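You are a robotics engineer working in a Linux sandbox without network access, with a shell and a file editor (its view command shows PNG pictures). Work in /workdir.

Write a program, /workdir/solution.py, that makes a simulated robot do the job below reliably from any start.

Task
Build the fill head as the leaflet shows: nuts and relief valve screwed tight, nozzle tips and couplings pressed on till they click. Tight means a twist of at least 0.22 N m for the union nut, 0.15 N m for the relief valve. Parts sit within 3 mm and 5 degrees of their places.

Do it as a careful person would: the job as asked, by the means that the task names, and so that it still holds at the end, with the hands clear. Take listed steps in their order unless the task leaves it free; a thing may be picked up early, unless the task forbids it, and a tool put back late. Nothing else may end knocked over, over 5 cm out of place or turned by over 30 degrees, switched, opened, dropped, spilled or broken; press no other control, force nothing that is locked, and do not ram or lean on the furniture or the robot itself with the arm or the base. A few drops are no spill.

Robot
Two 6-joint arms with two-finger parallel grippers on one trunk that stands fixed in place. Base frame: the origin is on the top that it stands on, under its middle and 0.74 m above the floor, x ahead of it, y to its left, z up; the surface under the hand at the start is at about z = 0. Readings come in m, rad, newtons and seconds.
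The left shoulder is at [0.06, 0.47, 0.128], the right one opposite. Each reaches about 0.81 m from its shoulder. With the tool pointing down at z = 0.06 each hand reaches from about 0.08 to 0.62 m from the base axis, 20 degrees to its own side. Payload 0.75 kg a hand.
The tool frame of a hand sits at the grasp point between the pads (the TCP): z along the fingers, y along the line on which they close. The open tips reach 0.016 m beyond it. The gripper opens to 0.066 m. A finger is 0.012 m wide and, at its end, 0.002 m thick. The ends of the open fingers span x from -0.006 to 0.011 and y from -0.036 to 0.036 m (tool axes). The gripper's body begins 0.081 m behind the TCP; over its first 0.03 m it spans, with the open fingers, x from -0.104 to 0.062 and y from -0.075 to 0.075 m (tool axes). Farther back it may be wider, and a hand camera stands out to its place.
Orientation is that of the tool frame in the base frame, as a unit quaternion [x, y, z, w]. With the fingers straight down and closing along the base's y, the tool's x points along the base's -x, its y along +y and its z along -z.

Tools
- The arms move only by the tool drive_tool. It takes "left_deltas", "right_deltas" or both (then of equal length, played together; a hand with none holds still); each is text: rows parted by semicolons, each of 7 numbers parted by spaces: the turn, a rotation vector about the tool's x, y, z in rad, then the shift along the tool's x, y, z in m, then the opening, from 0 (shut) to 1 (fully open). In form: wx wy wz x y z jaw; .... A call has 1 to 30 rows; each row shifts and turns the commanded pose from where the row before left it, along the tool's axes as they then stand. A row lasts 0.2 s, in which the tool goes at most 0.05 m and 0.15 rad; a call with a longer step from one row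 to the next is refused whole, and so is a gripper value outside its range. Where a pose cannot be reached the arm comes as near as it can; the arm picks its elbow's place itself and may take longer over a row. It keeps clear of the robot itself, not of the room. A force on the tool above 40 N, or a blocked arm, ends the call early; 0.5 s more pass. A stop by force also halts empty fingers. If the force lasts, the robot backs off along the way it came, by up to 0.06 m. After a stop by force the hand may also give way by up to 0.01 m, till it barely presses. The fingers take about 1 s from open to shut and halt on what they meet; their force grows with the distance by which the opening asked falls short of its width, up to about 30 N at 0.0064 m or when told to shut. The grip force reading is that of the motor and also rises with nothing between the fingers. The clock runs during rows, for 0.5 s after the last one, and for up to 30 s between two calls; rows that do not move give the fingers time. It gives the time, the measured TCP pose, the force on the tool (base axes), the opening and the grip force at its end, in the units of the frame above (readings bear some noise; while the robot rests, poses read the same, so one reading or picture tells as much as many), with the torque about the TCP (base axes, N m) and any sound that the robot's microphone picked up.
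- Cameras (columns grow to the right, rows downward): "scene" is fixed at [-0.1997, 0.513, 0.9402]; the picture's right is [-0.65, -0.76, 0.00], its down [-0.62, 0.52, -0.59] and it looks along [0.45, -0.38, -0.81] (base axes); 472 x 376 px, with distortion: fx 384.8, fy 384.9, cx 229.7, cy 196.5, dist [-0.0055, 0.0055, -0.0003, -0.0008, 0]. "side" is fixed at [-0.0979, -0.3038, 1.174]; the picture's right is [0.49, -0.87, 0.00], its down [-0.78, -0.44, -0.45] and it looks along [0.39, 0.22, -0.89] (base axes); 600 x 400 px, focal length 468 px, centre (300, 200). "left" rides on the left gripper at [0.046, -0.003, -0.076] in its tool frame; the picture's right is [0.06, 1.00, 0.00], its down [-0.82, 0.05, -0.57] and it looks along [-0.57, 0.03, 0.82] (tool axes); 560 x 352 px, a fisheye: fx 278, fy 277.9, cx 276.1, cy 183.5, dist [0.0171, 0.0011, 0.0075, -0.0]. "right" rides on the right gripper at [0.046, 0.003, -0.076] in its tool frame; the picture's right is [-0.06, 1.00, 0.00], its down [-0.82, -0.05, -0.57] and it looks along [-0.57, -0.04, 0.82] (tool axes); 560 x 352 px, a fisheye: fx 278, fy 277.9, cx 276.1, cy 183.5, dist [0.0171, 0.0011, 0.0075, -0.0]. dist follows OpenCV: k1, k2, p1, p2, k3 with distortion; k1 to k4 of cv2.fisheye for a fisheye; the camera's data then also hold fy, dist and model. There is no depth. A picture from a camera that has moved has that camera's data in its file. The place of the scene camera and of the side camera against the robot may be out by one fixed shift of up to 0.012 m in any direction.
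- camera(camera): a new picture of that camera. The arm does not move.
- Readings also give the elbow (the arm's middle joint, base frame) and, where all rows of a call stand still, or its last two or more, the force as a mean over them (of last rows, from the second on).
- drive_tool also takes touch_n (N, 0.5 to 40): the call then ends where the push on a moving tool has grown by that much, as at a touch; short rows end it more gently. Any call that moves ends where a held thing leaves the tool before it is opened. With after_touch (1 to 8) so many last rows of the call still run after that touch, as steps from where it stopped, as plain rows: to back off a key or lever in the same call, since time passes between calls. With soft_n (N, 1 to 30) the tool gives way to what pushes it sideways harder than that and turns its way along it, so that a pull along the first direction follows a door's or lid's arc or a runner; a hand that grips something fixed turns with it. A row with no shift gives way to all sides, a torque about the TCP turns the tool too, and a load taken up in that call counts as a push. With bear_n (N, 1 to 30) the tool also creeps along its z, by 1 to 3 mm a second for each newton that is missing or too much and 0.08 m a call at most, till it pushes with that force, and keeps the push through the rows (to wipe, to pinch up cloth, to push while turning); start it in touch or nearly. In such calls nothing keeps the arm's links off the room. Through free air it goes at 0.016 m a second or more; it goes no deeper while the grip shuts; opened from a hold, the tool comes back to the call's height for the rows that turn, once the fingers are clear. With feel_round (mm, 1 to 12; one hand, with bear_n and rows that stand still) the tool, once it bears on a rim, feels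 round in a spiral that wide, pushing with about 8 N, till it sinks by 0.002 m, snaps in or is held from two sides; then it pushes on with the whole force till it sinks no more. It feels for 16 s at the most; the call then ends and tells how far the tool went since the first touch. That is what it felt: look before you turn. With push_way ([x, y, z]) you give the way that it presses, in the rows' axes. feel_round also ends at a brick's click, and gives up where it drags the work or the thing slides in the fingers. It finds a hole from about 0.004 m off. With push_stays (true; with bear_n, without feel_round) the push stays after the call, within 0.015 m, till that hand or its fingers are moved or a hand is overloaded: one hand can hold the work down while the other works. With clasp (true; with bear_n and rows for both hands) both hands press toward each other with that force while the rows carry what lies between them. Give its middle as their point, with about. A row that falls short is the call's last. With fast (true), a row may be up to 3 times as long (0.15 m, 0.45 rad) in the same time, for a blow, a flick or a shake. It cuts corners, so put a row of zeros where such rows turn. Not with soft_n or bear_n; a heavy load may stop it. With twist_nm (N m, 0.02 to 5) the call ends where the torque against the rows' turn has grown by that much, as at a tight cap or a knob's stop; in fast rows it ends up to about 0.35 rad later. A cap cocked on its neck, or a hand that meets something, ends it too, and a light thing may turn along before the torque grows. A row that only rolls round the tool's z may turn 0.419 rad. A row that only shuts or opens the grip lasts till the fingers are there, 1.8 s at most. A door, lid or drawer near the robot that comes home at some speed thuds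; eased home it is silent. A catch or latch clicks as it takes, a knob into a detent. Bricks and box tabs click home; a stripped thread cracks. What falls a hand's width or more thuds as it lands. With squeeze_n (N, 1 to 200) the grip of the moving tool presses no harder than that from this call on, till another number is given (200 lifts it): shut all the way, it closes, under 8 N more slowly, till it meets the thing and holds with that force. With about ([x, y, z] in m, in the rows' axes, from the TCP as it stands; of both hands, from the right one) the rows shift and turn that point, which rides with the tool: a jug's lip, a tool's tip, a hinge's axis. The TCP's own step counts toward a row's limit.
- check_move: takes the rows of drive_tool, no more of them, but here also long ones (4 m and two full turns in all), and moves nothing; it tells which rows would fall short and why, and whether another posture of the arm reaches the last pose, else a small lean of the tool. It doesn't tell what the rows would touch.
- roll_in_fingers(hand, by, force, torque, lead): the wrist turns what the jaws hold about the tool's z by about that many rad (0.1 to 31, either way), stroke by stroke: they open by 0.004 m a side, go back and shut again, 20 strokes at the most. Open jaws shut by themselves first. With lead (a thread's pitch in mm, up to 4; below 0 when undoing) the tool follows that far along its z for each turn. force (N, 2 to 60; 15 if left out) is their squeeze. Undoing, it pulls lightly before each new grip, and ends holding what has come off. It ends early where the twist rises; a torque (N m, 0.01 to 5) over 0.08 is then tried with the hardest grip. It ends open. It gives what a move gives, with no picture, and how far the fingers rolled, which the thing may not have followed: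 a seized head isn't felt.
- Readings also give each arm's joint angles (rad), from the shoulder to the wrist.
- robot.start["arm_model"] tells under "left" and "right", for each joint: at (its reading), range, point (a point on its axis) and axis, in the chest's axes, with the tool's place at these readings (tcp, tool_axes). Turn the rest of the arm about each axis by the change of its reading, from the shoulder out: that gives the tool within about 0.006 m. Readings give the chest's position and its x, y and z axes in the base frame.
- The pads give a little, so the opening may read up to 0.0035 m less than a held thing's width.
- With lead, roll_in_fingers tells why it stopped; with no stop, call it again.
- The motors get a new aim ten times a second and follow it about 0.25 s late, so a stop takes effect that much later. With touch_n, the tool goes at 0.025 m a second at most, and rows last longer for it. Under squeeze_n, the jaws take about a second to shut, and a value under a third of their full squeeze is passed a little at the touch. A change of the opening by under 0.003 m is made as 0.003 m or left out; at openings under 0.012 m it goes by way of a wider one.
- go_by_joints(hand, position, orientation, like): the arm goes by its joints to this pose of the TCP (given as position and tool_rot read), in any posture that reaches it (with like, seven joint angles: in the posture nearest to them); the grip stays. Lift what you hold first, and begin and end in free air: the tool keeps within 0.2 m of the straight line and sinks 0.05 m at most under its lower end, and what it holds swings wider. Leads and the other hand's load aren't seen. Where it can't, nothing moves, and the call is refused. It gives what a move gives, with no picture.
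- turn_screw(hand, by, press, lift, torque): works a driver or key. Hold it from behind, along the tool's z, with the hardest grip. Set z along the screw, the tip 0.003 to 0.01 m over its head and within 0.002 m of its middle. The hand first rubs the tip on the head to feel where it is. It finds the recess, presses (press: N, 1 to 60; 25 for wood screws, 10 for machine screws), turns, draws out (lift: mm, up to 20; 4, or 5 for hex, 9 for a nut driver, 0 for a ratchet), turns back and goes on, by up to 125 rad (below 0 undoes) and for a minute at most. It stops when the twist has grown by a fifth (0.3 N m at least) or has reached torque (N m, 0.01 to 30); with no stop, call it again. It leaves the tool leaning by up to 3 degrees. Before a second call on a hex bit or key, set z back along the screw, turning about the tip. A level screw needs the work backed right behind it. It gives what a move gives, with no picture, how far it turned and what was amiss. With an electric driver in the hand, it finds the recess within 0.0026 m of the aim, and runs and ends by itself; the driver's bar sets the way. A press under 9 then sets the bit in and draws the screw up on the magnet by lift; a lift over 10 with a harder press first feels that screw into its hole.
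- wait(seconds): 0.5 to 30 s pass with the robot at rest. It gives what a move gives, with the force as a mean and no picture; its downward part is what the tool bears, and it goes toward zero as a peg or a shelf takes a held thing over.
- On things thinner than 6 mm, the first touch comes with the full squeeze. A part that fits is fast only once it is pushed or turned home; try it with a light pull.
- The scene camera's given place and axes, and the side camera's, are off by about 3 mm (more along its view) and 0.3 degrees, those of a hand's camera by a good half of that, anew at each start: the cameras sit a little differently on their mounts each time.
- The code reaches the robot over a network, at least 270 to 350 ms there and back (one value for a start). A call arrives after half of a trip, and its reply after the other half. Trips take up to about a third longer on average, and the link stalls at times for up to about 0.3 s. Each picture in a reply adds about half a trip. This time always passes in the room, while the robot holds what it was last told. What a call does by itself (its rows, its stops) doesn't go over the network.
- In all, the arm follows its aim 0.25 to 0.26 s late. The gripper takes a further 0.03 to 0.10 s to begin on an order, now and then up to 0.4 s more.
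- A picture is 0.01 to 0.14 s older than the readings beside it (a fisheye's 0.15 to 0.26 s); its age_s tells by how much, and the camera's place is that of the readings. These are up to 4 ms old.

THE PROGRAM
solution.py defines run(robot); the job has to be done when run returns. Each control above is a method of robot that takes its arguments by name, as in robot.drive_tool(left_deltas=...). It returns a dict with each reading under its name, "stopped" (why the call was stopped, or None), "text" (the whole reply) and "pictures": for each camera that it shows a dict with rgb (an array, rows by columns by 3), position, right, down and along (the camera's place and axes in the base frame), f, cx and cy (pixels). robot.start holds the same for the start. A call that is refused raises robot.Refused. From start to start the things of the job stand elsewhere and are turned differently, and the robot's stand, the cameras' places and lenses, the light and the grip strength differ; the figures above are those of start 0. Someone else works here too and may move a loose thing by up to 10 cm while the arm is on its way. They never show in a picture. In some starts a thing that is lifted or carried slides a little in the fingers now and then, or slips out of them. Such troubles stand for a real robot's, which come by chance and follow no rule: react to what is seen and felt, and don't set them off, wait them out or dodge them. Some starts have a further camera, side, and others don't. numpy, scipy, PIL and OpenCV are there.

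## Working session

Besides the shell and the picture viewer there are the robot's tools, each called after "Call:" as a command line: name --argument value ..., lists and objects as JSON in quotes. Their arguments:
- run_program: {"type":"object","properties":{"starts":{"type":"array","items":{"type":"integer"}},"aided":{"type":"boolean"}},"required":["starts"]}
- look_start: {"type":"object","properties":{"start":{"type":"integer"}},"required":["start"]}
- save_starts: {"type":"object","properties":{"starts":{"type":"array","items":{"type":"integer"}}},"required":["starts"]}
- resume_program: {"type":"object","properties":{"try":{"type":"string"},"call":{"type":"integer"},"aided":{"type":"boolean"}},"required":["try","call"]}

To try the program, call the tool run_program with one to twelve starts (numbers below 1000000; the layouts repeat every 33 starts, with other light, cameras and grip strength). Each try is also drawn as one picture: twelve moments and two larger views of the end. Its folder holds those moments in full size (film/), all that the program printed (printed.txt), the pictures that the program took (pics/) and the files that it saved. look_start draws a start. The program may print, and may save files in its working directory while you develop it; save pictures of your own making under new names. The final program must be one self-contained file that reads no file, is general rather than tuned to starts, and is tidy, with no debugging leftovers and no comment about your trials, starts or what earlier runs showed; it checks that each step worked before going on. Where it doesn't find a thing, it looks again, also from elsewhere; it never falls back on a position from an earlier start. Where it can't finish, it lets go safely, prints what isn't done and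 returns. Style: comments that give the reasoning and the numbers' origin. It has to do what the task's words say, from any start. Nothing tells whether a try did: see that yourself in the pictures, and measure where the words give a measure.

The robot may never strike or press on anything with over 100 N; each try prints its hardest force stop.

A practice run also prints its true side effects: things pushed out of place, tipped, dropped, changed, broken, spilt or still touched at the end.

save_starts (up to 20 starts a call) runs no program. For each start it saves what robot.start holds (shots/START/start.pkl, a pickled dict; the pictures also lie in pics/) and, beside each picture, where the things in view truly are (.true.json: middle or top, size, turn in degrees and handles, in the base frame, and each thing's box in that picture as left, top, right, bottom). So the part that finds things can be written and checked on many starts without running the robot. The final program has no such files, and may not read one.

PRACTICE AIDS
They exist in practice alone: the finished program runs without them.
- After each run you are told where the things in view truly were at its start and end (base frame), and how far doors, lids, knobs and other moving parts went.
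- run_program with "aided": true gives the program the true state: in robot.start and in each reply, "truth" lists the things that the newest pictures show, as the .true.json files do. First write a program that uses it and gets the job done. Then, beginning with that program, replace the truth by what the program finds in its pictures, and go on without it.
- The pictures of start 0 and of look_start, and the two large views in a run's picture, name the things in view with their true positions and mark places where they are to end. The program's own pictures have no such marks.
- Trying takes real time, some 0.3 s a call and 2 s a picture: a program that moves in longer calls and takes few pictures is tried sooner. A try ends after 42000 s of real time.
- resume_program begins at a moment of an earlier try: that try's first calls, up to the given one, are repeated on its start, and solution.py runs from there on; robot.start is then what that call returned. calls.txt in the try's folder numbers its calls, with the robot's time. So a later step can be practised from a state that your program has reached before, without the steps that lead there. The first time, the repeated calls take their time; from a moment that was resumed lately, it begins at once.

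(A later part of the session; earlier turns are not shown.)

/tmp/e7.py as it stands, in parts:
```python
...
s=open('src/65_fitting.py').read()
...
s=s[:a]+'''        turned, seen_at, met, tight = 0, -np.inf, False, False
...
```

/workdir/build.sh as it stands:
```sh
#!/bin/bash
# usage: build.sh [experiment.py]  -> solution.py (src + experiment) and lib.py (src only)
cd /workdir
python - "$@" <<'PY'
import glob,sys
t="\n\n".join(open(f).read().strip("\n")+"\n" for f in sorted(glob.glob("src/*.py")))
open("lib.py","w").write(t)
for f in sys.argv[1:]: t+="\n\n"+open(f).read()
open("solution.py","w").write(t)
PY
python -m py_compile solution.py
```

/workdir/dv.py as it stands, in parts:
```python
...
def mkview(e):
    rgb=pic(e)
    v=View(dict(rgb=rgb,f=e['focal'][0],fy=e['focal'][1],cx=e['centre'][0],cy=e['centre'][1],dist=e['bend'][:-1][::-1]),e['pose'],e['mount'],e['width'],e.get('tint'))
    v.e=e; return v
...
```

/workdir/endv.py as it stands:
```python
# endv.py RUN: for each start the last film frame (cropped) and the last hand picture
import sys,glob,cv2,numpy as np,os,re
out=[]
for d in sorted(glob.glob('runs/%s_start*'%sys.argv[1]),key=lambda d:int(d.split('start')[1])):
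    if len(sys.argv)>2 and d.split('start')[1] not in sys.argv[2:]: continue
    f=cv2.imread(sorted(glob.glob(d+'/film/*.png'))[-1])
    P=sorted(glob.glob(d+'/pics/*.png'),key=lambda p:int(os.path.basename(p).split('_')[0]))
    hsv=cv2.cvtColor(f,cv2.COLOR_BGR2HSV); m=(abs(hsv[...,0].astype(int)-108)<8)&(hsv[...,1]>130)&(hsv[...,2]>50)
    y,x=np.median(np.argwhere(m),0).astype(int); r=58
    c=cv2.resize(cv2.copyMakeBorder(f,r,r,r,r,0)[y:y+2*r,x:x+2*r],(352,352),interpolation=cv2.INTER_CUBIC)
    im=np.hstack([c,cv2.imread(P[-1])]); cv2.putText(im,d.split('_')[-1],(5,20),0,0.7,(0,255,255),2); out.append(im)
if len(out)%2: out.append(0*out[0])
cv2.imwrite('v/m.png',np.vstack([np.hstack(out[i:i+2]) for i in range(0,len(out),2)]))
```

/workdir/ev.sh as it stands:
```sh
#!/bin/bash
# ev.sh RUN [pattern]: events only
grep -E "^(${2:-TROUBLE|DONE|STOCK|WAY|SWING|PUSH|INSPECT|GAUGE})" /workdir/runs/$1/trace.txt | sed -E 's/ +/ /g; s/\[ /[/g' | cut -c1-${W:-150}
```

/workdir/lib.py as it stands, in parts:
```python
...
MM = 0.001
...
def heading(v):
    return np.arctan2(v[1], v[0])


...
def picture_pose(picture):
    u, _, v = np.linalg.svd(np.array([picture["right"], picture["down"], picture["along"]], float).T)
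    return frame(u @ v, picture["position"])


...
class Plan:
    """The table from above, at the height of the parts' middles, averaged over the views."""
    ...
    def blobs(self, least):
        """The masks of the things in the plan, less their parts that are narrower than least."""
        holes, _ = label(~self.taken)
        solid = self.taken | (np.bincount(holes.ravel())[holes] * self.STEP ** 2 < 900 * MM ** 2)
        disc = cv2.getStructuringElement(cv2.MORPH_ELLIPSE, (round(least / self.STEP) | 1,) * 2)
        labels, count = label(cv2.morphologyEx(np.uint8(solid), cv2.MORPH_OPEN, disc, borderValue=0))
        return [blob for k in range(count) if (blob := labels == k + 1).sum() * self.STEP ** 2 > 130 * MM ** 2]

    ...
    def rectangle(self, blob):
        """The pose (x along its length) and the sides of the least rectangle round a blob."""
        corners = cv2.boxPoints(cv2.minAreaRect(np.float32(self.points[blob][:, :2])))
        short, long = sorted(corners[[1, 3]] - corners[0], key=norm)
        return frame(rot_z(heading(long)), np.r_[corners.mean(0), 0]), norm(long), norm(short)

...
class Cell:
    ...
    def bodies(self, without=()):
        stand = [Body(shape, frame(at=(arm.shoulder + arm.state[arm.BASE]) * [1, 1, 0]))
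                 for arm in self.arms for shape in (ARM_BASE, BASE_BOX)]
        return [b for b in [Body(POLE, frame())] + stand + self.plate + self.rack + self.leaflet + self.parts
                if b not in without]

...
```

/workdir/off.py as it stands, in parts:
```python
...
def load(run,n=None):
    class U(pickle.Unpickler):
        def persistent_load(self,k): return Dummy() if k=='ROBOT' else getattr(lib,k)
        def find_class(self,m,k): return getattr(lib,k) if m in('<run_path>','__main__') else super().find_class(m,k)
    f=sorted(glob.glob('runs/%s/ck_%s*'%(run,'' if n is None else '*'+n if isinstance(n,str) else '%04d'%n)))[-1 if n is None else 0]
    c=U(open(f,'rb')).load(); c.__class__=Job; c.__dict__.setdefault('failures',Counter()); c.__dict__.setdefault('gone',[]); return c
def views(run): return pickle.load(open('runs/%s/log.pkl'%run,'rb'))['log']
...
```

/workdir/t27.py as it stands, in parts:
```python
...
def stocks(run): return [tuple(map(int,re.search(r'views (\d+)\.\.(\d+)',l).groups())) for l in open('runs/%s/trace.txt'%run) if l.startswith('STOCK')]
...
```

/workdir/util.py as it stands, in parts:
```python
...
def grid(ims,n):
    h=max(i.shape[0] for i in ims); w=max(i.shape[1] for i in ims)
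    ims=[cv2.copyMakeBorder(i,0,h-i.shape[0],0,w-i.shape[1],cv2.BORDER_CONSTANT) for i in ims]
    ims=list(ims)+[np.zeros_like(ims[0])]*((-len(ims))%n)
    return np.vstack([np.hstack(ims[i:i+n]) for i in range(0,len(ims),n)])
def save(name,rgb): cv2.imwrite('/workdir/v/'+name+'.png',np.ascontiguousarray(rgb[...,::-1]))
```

View /workdir/v/m.png

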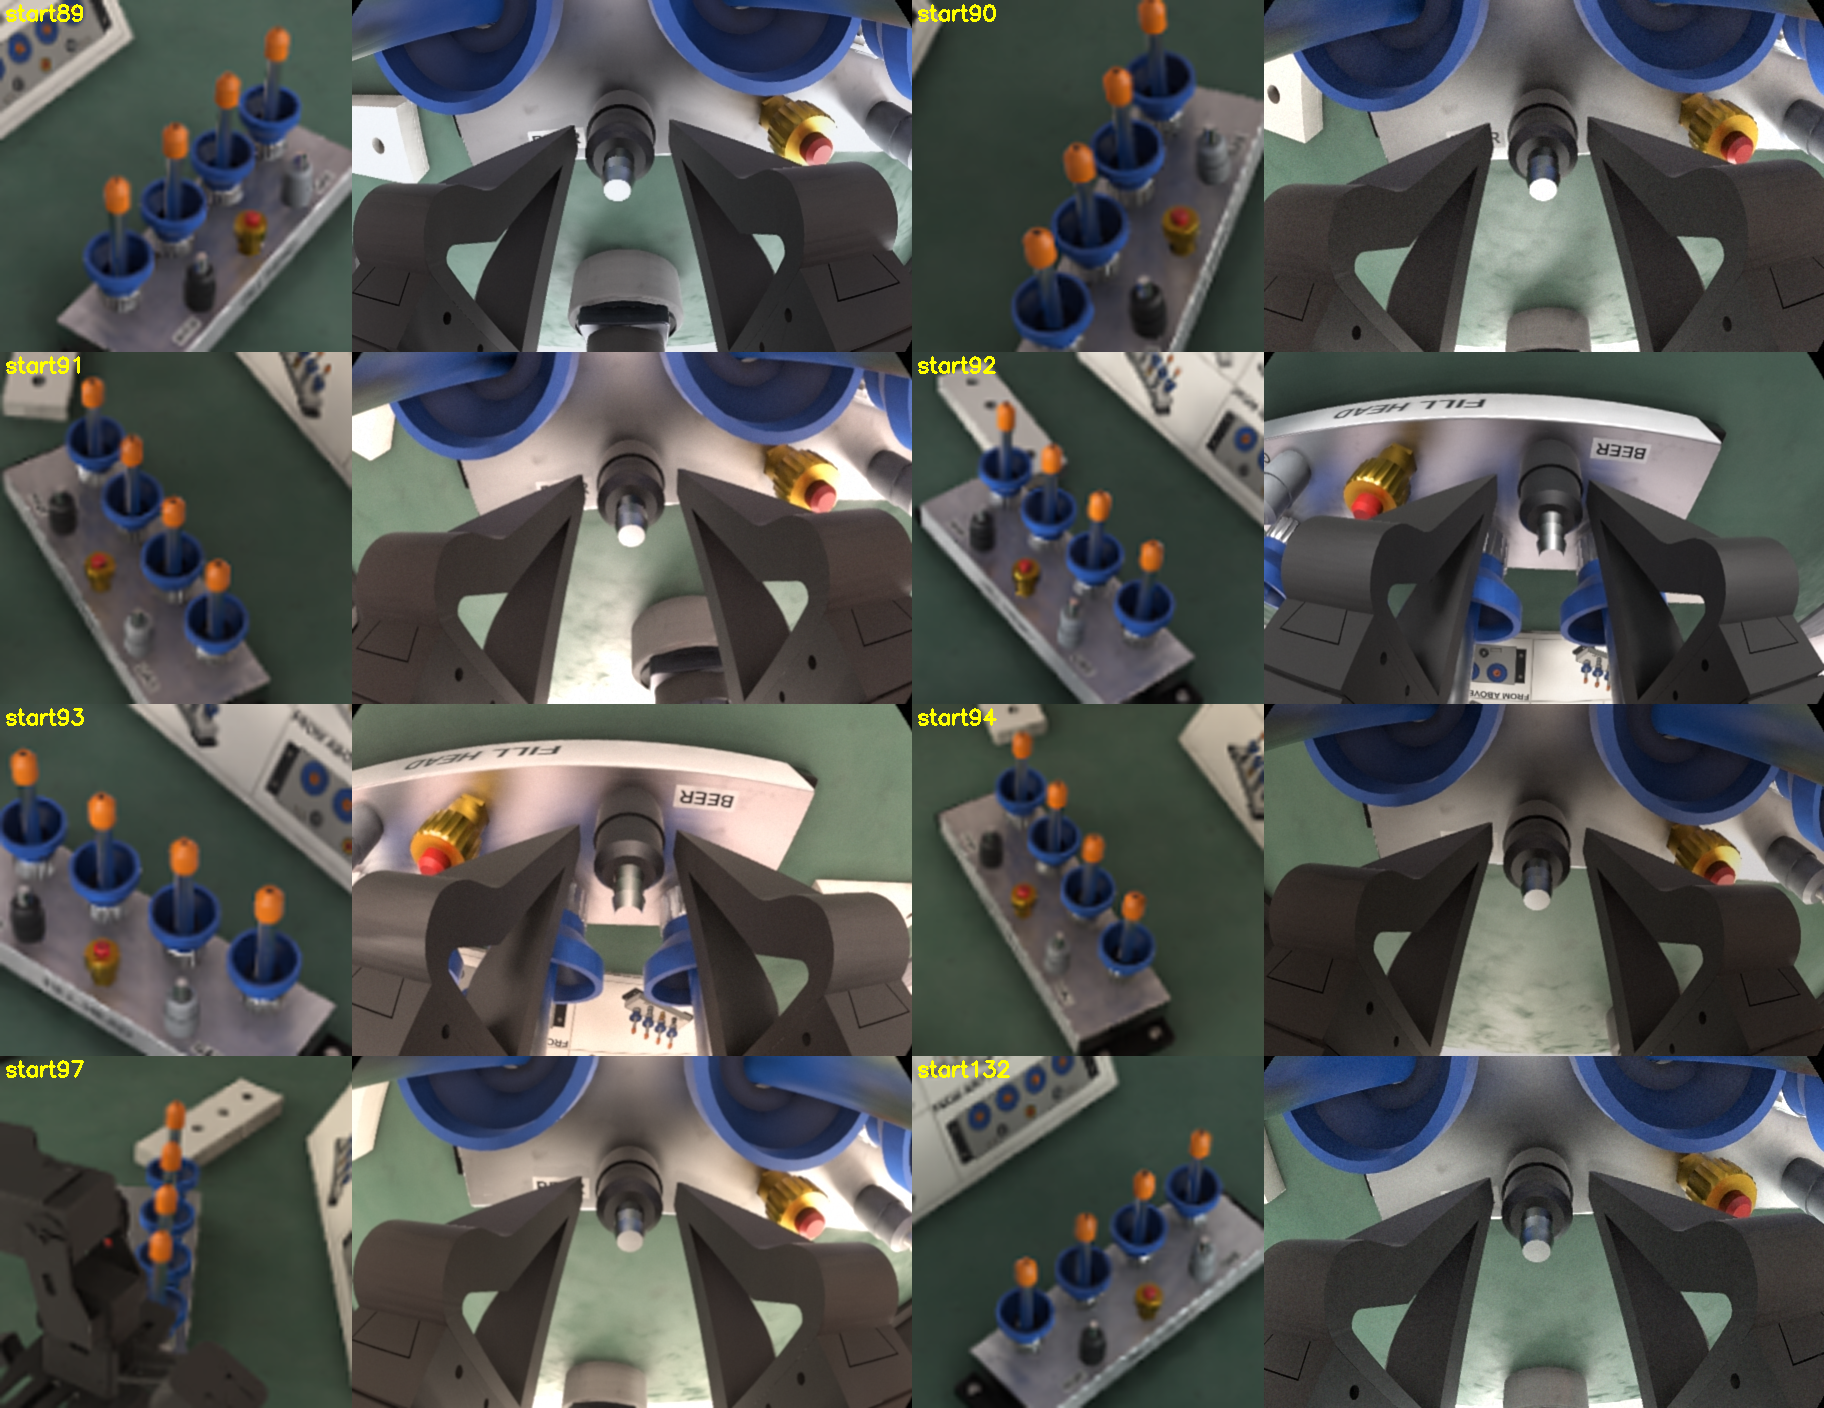

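```bash
cd /workdir && cat > sur.py <<'E'
# sur.py RUN_START: find the surveys (36 evenly spaced pictures) among the pictures and show the pictures before each
import sys,glob,cv2,numpy as np,os,json
d='runs/'+sys.argv[1]; P=sorted(glob.glob(d+'/pics/*.png'),key=lambda p:int(os.path.basename(p).split('_')[0]))
z=[json.load(open(p[:-3]+'json'))['position'][2] for p in P]; n=[int(os.path.basename(p).split('_')[0]) for p in P]
hi=np.array(z)>0.26; runs=[]; i=0
while i<len(P):
    j=i
    while j<len(P) and hi[j]: j+=1
    if j-i>=20: runs.append((i,j))
    i=j+1
print(sys.argv[1],len(P),[(i,n[i],j-i) for i,j in runs])
k=int(sys.argv[2]); ims=[]
for i,j in runs[1:]:
    row=[]
    for p in P[i-k:i]:
        im=cv2.resize(cv2.imread(p),None,fx=.75,fy=.75,interpolation=cv2.INTER_AREA); cv2.putText(im,sys.argv[1][9:]+' '+os.path.basename(p),(5,18),0,.55,(0,255,255),2); row.append(im)
    ims.append(np.hstack(row))
if ims: cv2.imwrite('v/s_%s.png'%sys.argv[1][9:],np.vstack(ims))
E
for s in 89 90 91 93 97; do python sur.py 061_start$s 4; done; python -c "
import cv2,numpy as np
cv2.imwrite('v/m.png',np.vstack([cv2.imread('v/s_%d.png'%s) for s in (89,90,93,97)]))"
```

```text
061_start89 262 [(17, 44, 35), (108, 496, 36)]
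061_start90 303 [(13, 32, 40), (115, 510, 36), (186, 877, 36)]
061_start91 380 [(18, 50, 34), (61, 192, 34), (155, 601, 34), (241, 1100, 36), (281, 1219, 36)]
061_start93 311 [(17, 43, 35), (98, 369, 36), (233, 1167, 38)]
061_start97 291 [(13, 33, 40), (192, 1056, 34)]
```

View /workdir/v/m.png

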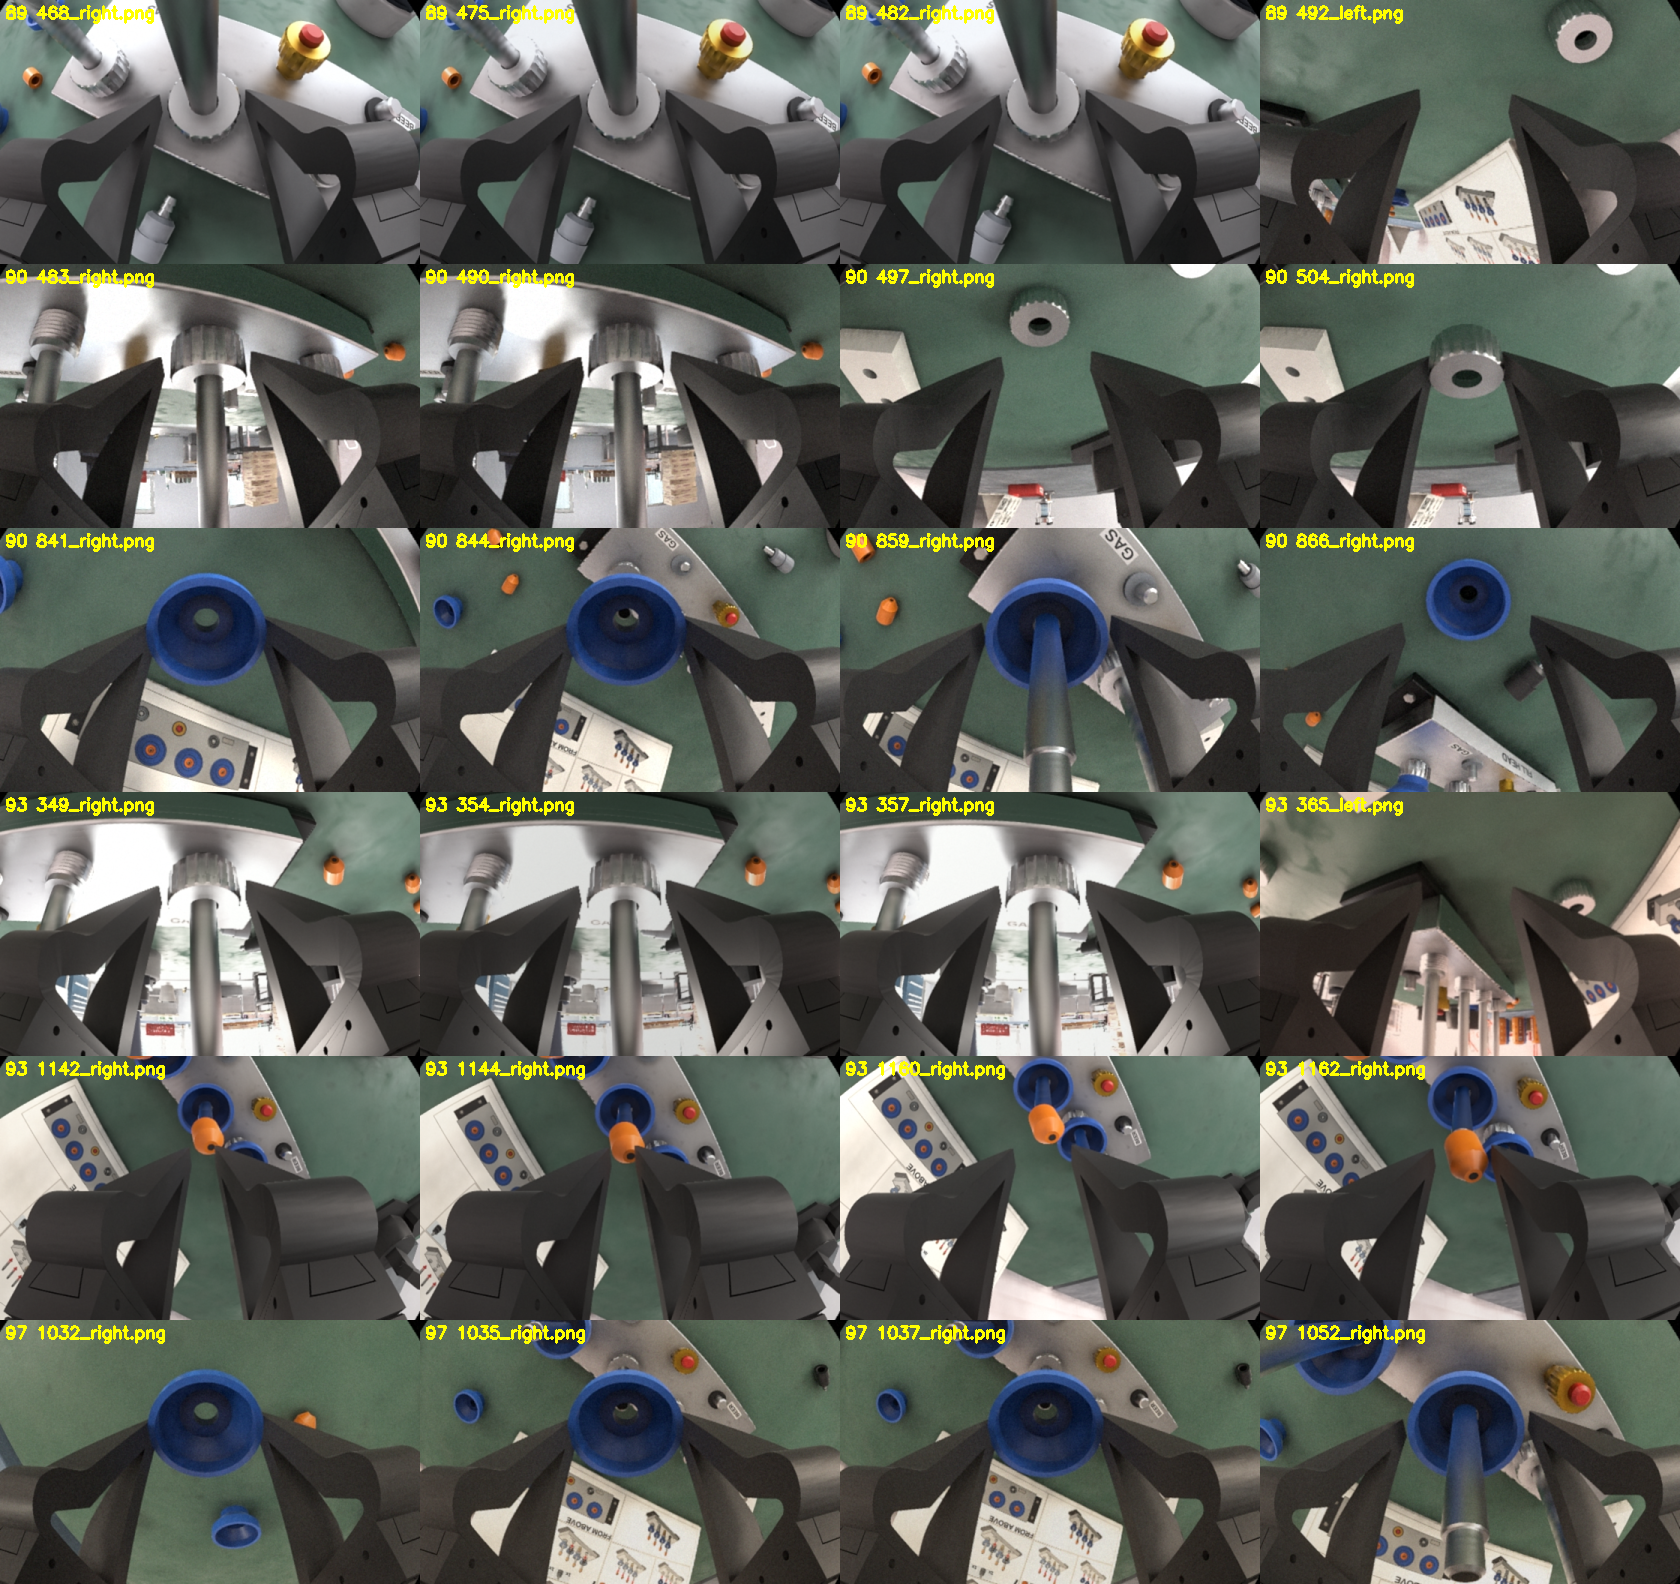

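```bash
cd /workdir && python sur.py 061_start91 4 >/dev/null; cp v/s_91.png v/s91_keep.png; rm -rf runs/061_*/pics; ./build.sh x_dev.py
```

```text
(no output)
```

Call:
run_program --starts '[97,91,90]'

```text
start 97: the program ran to its end; ended at 3165 s after 1458 calls; force stops 0; side effects: none; picture: runs/062_start97/film.png
truly, at the start (base frame, m): fill tube middle [0.409, 0.293, 0.066], turned -125.0 degrees; can bell middle [0.414, -0.129, 0.015], turned 94.0 degrees; fill tube middle [0.383, 0.256, 0.066], turned -125.0 degrees; can bell middle [0.345, -0.491, 0.015], turned -77.0 degrees; fill tube middle [0.357, 0.219, 0.066], turned -125.0 degrees; can bell middle [0.516, -0.266, 0.015], turned -80.0 degrees; fill tube middle [0.331, 0.183, 0.066], turned -125.0 degrees; can bell middle [0.491, -0.476, 0.015], turned 24.0 degrees; union nut middle [0.155, -0.033, 0.009], turned 174.0 degrees; nozzle tip middle [0.38, -0.416, 0.009], turned 149.0 degrees; union nut middle [0.223, -0.072, 0.009], turned 53.0 degrees; nozzle tip middle [0.476, -0.206, 0.009], turned 176.0 degrees; union nut middle [0.211, 0.159, 0.009], turned -144.0 degrees; nozzle tip middle [0.268, -0.423, 0.009], turned 127.0 degrees; union nut middle [0.12, 0.223, 0.009], turned 117.0 degrees; nozzle tip middle [0.143, -0.274, 0.009], turned 61.0 degrees
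truly, at the end (base frame, m): fill tube middle [0.332, 0.025, 0.102], turned -144.0 degrees; can bell middle [0.332, -0.116, 0.081], turned -7.0 degrees; fill tube middle [0.332, -0.045, 0.102], turned -157.0 degrees; can bell middle [0.332, -0.045, 0.081], turned -15.0 degrees; fill tube middle [0.332, -0.115, 0.102], turned -157.0 degrees; can bell middle [0.332, -0.185, 0.081], turned -59.0 degrees; fill tube middle [0.332, -0.185, 0.102], turned -160.0 degrees; can bell middle [0.332, 0.025, 0.081], turned 92.0 degrees; union nut middle [0.332, -0.115, 0.057], turned 151.0 degrees; nozzle tip middle [0.332, -0.045, 0.16], turned 83.0 degrees; union nut middle [0.332, -0.185, 0.057], turned 131.0 degrees; nozzle tip middle [0.332, -0.115, 0.16], turned 68.0 degrees; union nut middle [0.332, -0.045, 0.057], turned 133.0 degrees; nozzle tip middle [0.332, 0.025, 0.16], turned -94.0 degrees; union nut middle [0.332, 0.025, 0.057], turned 56.0 degrees; nozzle tip middle [0.332, -0.185, 0.16], turned 160.0 degrees
relief valve: the nozzle tip is not where it was
The fill head is complete.

start 91: the program ran to its end; ended at 2436 s after 1189 calls; force stops 0; side effects: none; picture: runs/062_start91/film.png
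truly, at the start (base frame, m): fill tube middle [0.322, 0.324, 0.066], turned -125.0 degrees; can bell middle [0.295, 0.047, 0.015], turned 41.0 degrees; fill tube middle [0.296, 0.288, 0.066], turned -125.0 degrees; can bell middle [0.486, -0.302, 0.015], turned 49.0 degrees; fill tube middle [0.27, 0.251, 0.066], turned -125.0 degrees; can bell middle [0.37, -0.349, 0.015], turned 78.0 degrees; fill tube middle [0.244, 0.214, 0.066], turned -125.0 degrees; can bell middle [0.152, -0.339, 0.015], turned -9.0 degrees; union nut middle [0.111, -0.077, 0.009], turned 158.0 degrees; nozzle tip middle [0.262, -0.448, 0.009], turned 170.0 degrees; union nut middle [0.159, 0.369, 0.009], turned -74.0 degrees; nozzle tip middle [0.445, -0.411, 0.009], turned -109.0 degrees; union nut middle [0.122, 0.015, 0.009], turned 9.0 degrees; nozzle tip middle [0.121, -0.263, 0.009], turned 63.0 degrees; union nut middle [0.082, 0.131, 0.009], turned -77.0 degrees; nozzle tip middle [0.346, -0.278, 0.009], turned 151.0 degrees
truly, at the end (base frame, m): fill tube middle [0.232, 0.075, 0.102], turned -157.0 degrees; can bell middle [0.232, -0.136, 0.081], turned 101.0 degrees; fill tube middle [0.232, 0.005, 0.102], turned -148.0 degrees; can bell middle [0.231, 0.075, 0.081], turned 48.0 degrees; fill tube middle [0.232, -0.065, 0.102], turned -161.0 degrees; can bell middle [0.232, 0.005, 0.081], turned 103.0 degrees; fill tube middle [0.232, -0.135, 0.102], turned -154.0 degrees; can bell middle [0.232, -0.065, 0.081], turned 4.0 degrees; union nut middle [0.232, -0.065, 0.057], turned 107.0 degrees; nozzle tip middle [0.232, 0.005, 0.16], turned -103.0 degrees; union nut middle [0.232, 0.075, 0.057], turned -153.0 degrees; nozzle tip middle [0.232, 0.075, 0.16], turned -63.0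 degrees; union nut middle [0.232, -0.135, 0.057], turned 45.0 degrees; nozzle tip middle [0.232, -0.135, 0.16], turned 103.0 degrees; union nut middle [0.232, 0.005, 0.057], turned 165.0 degrees; nozzle tip middle [0.232, -0.065, 0.16], turned 83.0 degrees
The fill head is complete.

start 90: the program ran to its end; ended at 2430 s after 1133 calls; force stops 0; side effects: none; picture: runs/062_start90/film.png
truly, at the start (base frame, m): fill tube middle [0.372, 0.282, 0.066], turned -115.0 degrees; can bell middle [0.466, -0.209, 0.015], turned -93.0 degrees; fill tube middle [0.353, 0.242, 0.066], turned -115.0 degrees; can bell middle [0.536, -0.375, 0.015], turned -89.0 degrees; fill tube middle [0.334, 0.201, 0.066], turned -115.0 degrees; can bell middle [0.181, -0.281, 0.015], turned -18.0 degrees; fill tube middle [0.315, 0.16, 0.066], turned -115.0 degrees; can bell middle [0.257, -0.5, 0.015], turned -173.0 degrees; union nut middle [0.43, 0.04, 0.009], turned -48.0 degrees; nozzle tip middle [0.29, -0.299, 0.009], turned 56.0 degrees; union nut middle [0.488, -0.03, 0.009], turned 27.0 degrees; nozzle tip middle [0.397, -0.352, 0.009], turned -113.0 degrees; union nut middle [0.094, 0.112, 0.009], turned 14.0 degrees; nozzle tip middle [0.344, -0.322, 0.009], turned 107.0 degrees; union nut middle [0.175, 0.157, 0.009], turned -9.0 degrees; nozzle tip middle [0.436, -0.297, 0.009], turned 178.0 degrees
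truly, at the end (base frame, m): fill tube middle [0.332, 0.025, 0.102], turned -136.0 degrees; can bell middle [0.332, -0.185, 0.081], turned -87.0 degrees; fill tube middle [0.332, -0.045, 0.102], turned -140.0 degrees; can bell middle [0.331, -0.045, 0.081], turned -39.0 degrees; fill tube middle [0.332, -0.115, 0.102], turned -174.0 degrees; can bell middle [0.333, -0.115, 0.081], turned -13.0 degrees; fill tube middle [0.332, -0.185, 0.102], turned -150.0 degrees; can bell middle [0.331, 0.025, 0.081], turned -105.0 degrees; union nut middle [0.332, -0.115, 0.057], turned -125.0 degrees; nozzle tip middle [0.332, -0.115, 0.16], turned -52.0 degrees; union nut middle [0.332, -0.185, 0.057], turned 10.0 degrees; nozzle tip middle [0.331, 0.025, 0.16], turned -19.0 degrees; union nut middle [0.332, 0.025, 0.057], turned 103.0 degrees; nozzle tip middle [0.332, -0.045, 0.16], turned 76.0 degrees; union nut middle [0.332, -0.045, 0.057], turned -98.0 degrees; nozzle tip middle [0.332, -0.185, 0.16], turned -177.0 degrees
The fill head is complete.
```

```bash
cd /workdir; rm -rf runs/062_*/pics; sed -i 's/ stops so far: [0-9]*, the hardest at [0-9]* N//' runs/062*/trace.txt; for s in 97 91 90; do echo == $s; ./ev.sh 062_start$s | grep -E "WAY.*bell|removal|TROUBLE|STOCK"; done; ./ev.sh 062_start97 | grep -E "WAY" | cut -c1-110 | head -50
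```

```text
== 97
STOCK 105 250s cpu 22 mem 267 views 14..48 missing [] rack 1 leaflet 1
WAY removal can bell [412. -128. 15.] ('right', '0', '0.2', array([180., 60.]))
WAY removal nozzle tip [473. -205. 9.] ('right', '117/202/0.5', '4.7', array([150., -126.]))
TROUBLE the nozzle tip is not where it was < sight_loose take bring step assemble
STOCK 198 488s cpu 34 mem 273 views 54..88 missing [] rack 1 leaflet 2
WAY removal coupling [417. -226. 12.] ('right', '81/180/0.5', '0.4', array([100., -144.]))
WAY removal relief valve [345. -275. 11.] ('right', '72/292/0.5', '3.8', array([82., 120.]))
WAY can bell 4 [514. -266. 15.] r0(0.1+0.0)
WAY can bell 3 [180. 59. 15.] r0(0.2+0.0)
WAY can bell 2 [343. -489. 15.] r0(0.0+0.0)
WAY can bell 1 [488. -475. 15.] r-12(0.2+1.3)
== 91
STOCK 105 246s cpu 22 mem 265 views 14..47 missing [] rack 1 leaflet 1
WAY removal union nut [121. 17. 9.] ('right', '0', '0.4', array([340., -120.]))
WAY can bell 4 [294. 49. 15.] r0(1.6+0.0)
WAY can bell 3 [151. -336. 15.] r0(0.1+0.1)
WAY can bell 2 [369. -346. 15.] r0(0.1+0.1)
WAY can bell 1 [486. -299. 16.] r37(3.6+3.6)
== 90
STOCK 105 241s cpu 22 mem 268 views 14..48 missing [] rack 1 leaflet 2
WAY can bell 4 [463. -210. 15.] r0(0.1+0.0)
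WAY can bell 3 [176. -282. 15.] r0(0.1+0.0)
WAY can bell 2 [532. -377. 15.] r0(0.1+0.0)
WAY can bell 1 [253. -501. 15.] r-12(0.3+1.2)
WAY removal can bell [412. -128. 15.] ('right', '0', '0.2', array([180., 60.]))
WAY removal nozzle tip [473. -205. 9.] ('right', '117/202/0.5', '4.7', array([150., -126.]))
WAY removal coupling [417. -226. 12.] ('right', '81/180/0.5', '0.4', array([100., -144.]))
WAY relief valve [345. -275. 11.] NONE
WAY removal relief valve [345. -275. 11.] ('right', '72/292/0.5', '3.8', array([82., 120.]))
WAY relief valve [99. 119. 13.] l-62(1.3+1.8)
WAY fill tube 4 [329. 182. 66.] l-25(0.5+0.5) > r-12(0.3+0.3)
WAY fill tube 4 [330. -45. 103.] r-12(0.3+0.3)
WAY fill tube 3 [355. 218. 66.] l-25(0.5+2.3)
WAY fill tube 2 [381. 255. 65.] l-25(0.5+0.5)
WAY fill tube 1 [407. 291. 65.] l-12(0.3+0.3)
WAY union nut 4 [221. -72. 9.] r-25(1.3+1.3)
WAY union nut 3 [153. -33. 9.] r-25(1.5+1.5)
WAY union nut 2 [210. 158. 10.] r-25(1.4+1.5)
WAY union nut 1 [121. 223. 9.] l-25(1.3+1.2)
WAY can bell 4 [514. -266. 15.] r0(0.1+0.0)
WAY can bell 3 [180. 59. 15.] r0(0.2+0.0)
WAY can bell 2 [343. -489. 15.] r0(0.0+0.0)
WAY can bell 1 [488. -475. 15.] r-12(0.2+1.3)
WAY nozzle tip 4 [482. -152. 9.] r-90(1.9+1.0) > l-52(2.6+3.0) > r0(0.7+1.0)
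WAY nozzle tip 4 [141. -273. 9.] r-52(2.2+2.7) > r0(0.7+1.0)
WAY nozzle tip 4 [181. -178. 12.] r0(0.7+1.0)
WAY nozzle tip 3 [180. -1. 10.] l-52(2.4+2.7) > r0(0.8+1.0)
WAY nozzle tip 3 [119. -21. 12.] r0(0.8+1.0)
WAY nozzle tip 2 [377. -415. 9.] r37(3.1+1.9) > r0(0.7+1.3)
WAY nozzle tip 2 [179. -139. 13.] r0(0.5+1.3)
WAY nozzle tip 1 [266. -421. 9.] r90(1.0+1.0) > l-52(3.0+2.5) > l-12(1.1+1.2)
WAY nozzle tip 1 [137. 41. 10.] l-52(3.6+2.5) > l-12(1.1+1.2)
WAY nozzle tip 1 [220. 161. 12.] l-12(1.2+1.2)
WAY grey coupling on GAS [466. -608. 13.] r37(3.5+2.0) > r0(0.5+2.3)
WAY grey coupling on GAS [179. -140. 23.] r0(0.8+2.3)
WAY black coupling on BEER [98. -119. 12.] r-90(0.4+0.5) > l37(5.1+1.9) > l0(0.5+2.3)
WAY black coupling on BEER [160. 1. 12.] l37(4.5+1.9) > l0(0.5+2.3)
WAY black coupling on BEER [119. 120. 24.] l0(0.5+2.3)
```

View /workdir/v/s91_keep.png

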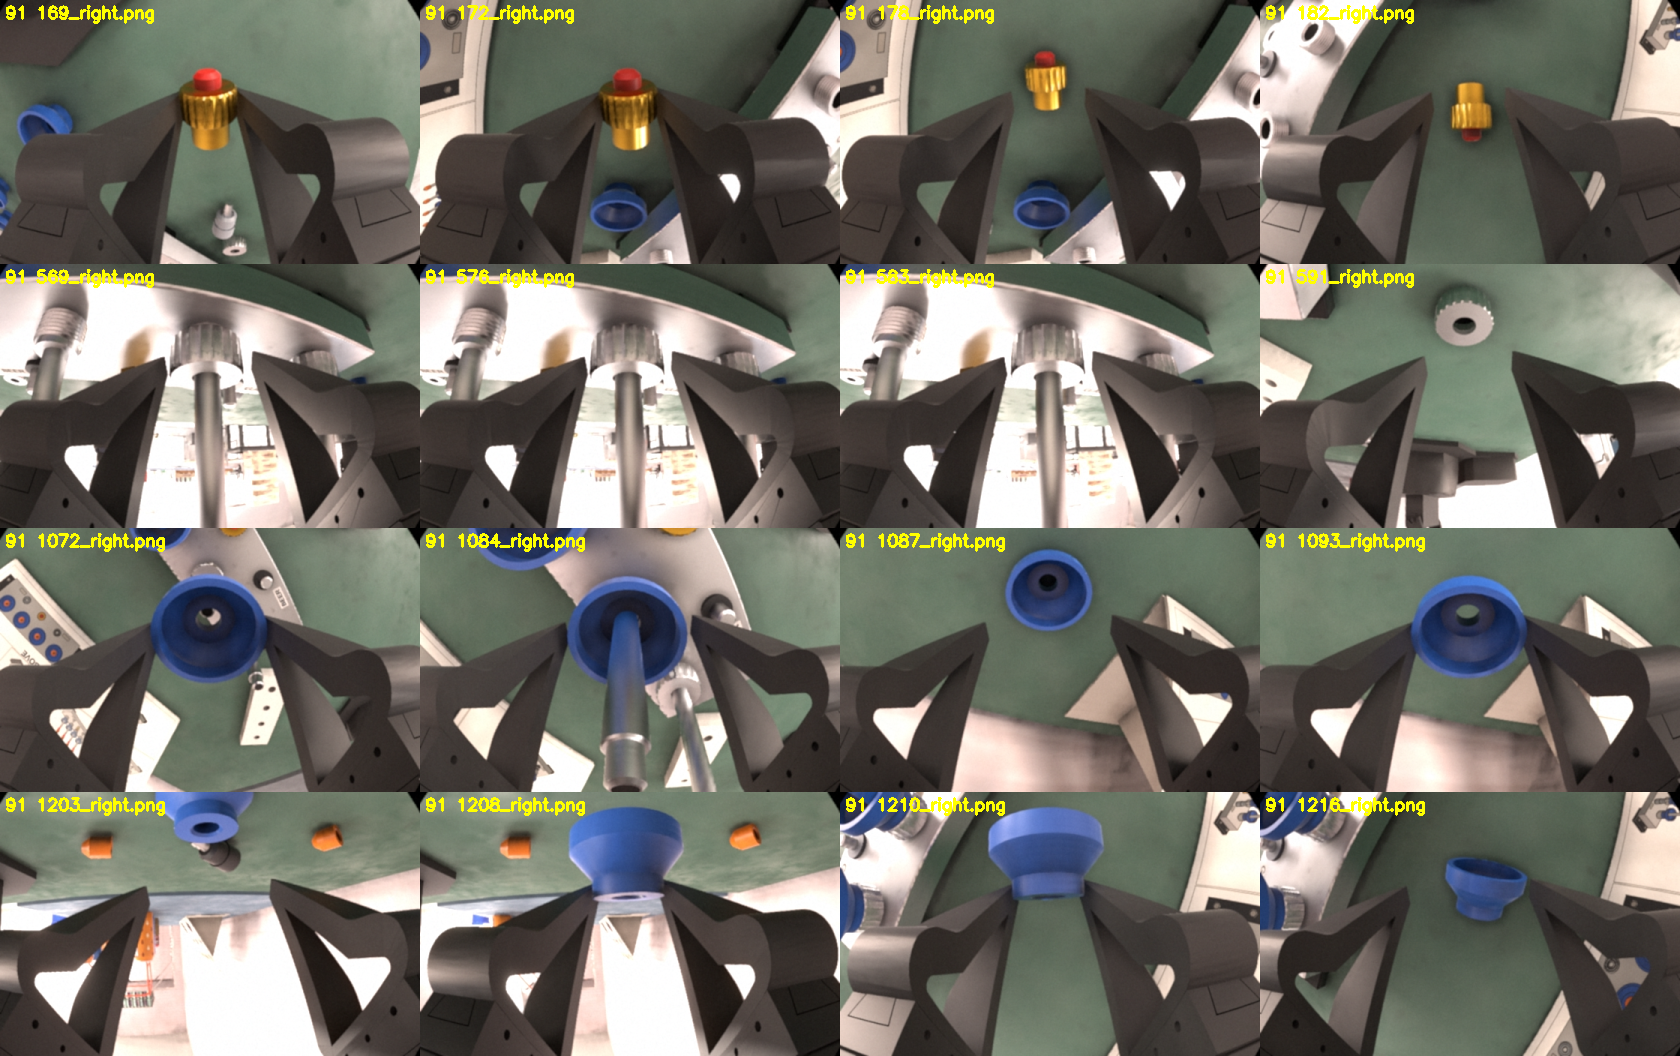

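```bash
cd /workdir; for f in runs/0[456]*/trace.txt; do l=$(grep STOCK $f | sed 's/.*leaflet //' | tr -d '\n'); echo -n "$(echo $f | sed 's/runs\///;s/_start/:/;s/\/.*//')=$l "; done; echo; cat > t70.py <<'E'
from t27 import *
ims=[]
for run in sys.argv[1:]:
    c=load(run,'survey'); L=views(run); a,b=stocks(run)[0]
    V=[mkview(L[i]) for i in range(a,b+1)]; c.parts=[]; c.rack=[]
    plan=Plan(V,c.bodies(c.leaflet)); im=plan.rgb.astype(np.uint8).copy(); im[~plan.seen]=0; out=[]
    for blob in plan.blobs(55*MM):
        pose,l,w=plan.rectangle(blob)
        if pose[0,3]>0.4 and l>0.2: out.append('(%d,%d) %dx%d h%d'%(*pose[:2,3]*1e3,l*1e3,w*1e3,np.degrees(heading(pose[:3,0]))%180))
        im[blob&~binary_erosion(blob,iterations=2)]=(255,0,0)
    print(run,len(c.leaflet),*out,flush=True); im=np.ascontiguousarray(im[::-1,::-1]); cv2.putText(im,run,(5,390),0,.6,(255,255,0),2); ims.append(im)
util.save('m',util.grid(ims,2))
E
python t70.py 062_start97 062_start91 062_start90 059_start86 2>/dev/null
```

```text
040:7= 041:7= 042:10=2222222222222222222222222222222222222 042:11=2222222222222222222222 042:12=2222222222 042:13=222222222222 042:14=22222 042:9=22222 043:15=2 043:16=2 043:17=2222 043:18=222222 043:19=22222222 043:20=22 043:21=222 043:22=22222222 045:23=22 045:24=2 045:25=2 045:26=2 045:27=222222 045:28=22 045:52=22 045:55=22222222 046:24= 047:29=22222 047:30=22 047:31=2222222222 047:32=2 047:42=2 047:43=222 047:44=22 047:88=22 048:34=2 048:35=222 048:36=2222222 048:37=22 048:45=2 048:46=22 048:47=222 048:64=222 049:38=2 049:39=2222 049:40=22 049:41=2 049:48=22 049:49=22 049:50=2 049:99=222 050:51=222 050:53=222 050:54=222222222222222222222 050:56=2 050:57=2 050:58=2 050:59=2 050:60=22 051:29=2222222 051:30=2222222 051:35=22222222 051:53=222222222 051:54=222222222222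 051:56=2222222 051:57=22222 051:64=22222222222222222 052:61=2 052:62=2 052:63=2 052:65=2 052:67=22 052:68=222 052:69=22 052:70=2 053:71=2 053:72=222 053:73=2 053:74=2 053:75=22 053:76=22 053:77=122 053:78=2 054:74= 055:102=2 055:104=2 055:106=222 055:107=2 055:109=22 055:82=2 055:84=22 055:98=222 056:74= 057:74= 058:74= 059:121=2 059:79=22 059:80=22 059:81=22 059:83=22 059:85=22 059:86=222222 059:87=22 060:86=22 062:90=2 062:91=1 062:97=12 
062_start97 1 (606,2) 353x232 h94
062_start91 1 (499,83) 341x156 h60
062_start90 2 (632,-61) 433x189 h92
059_start86 2 (631,0) 438x191 h85
```

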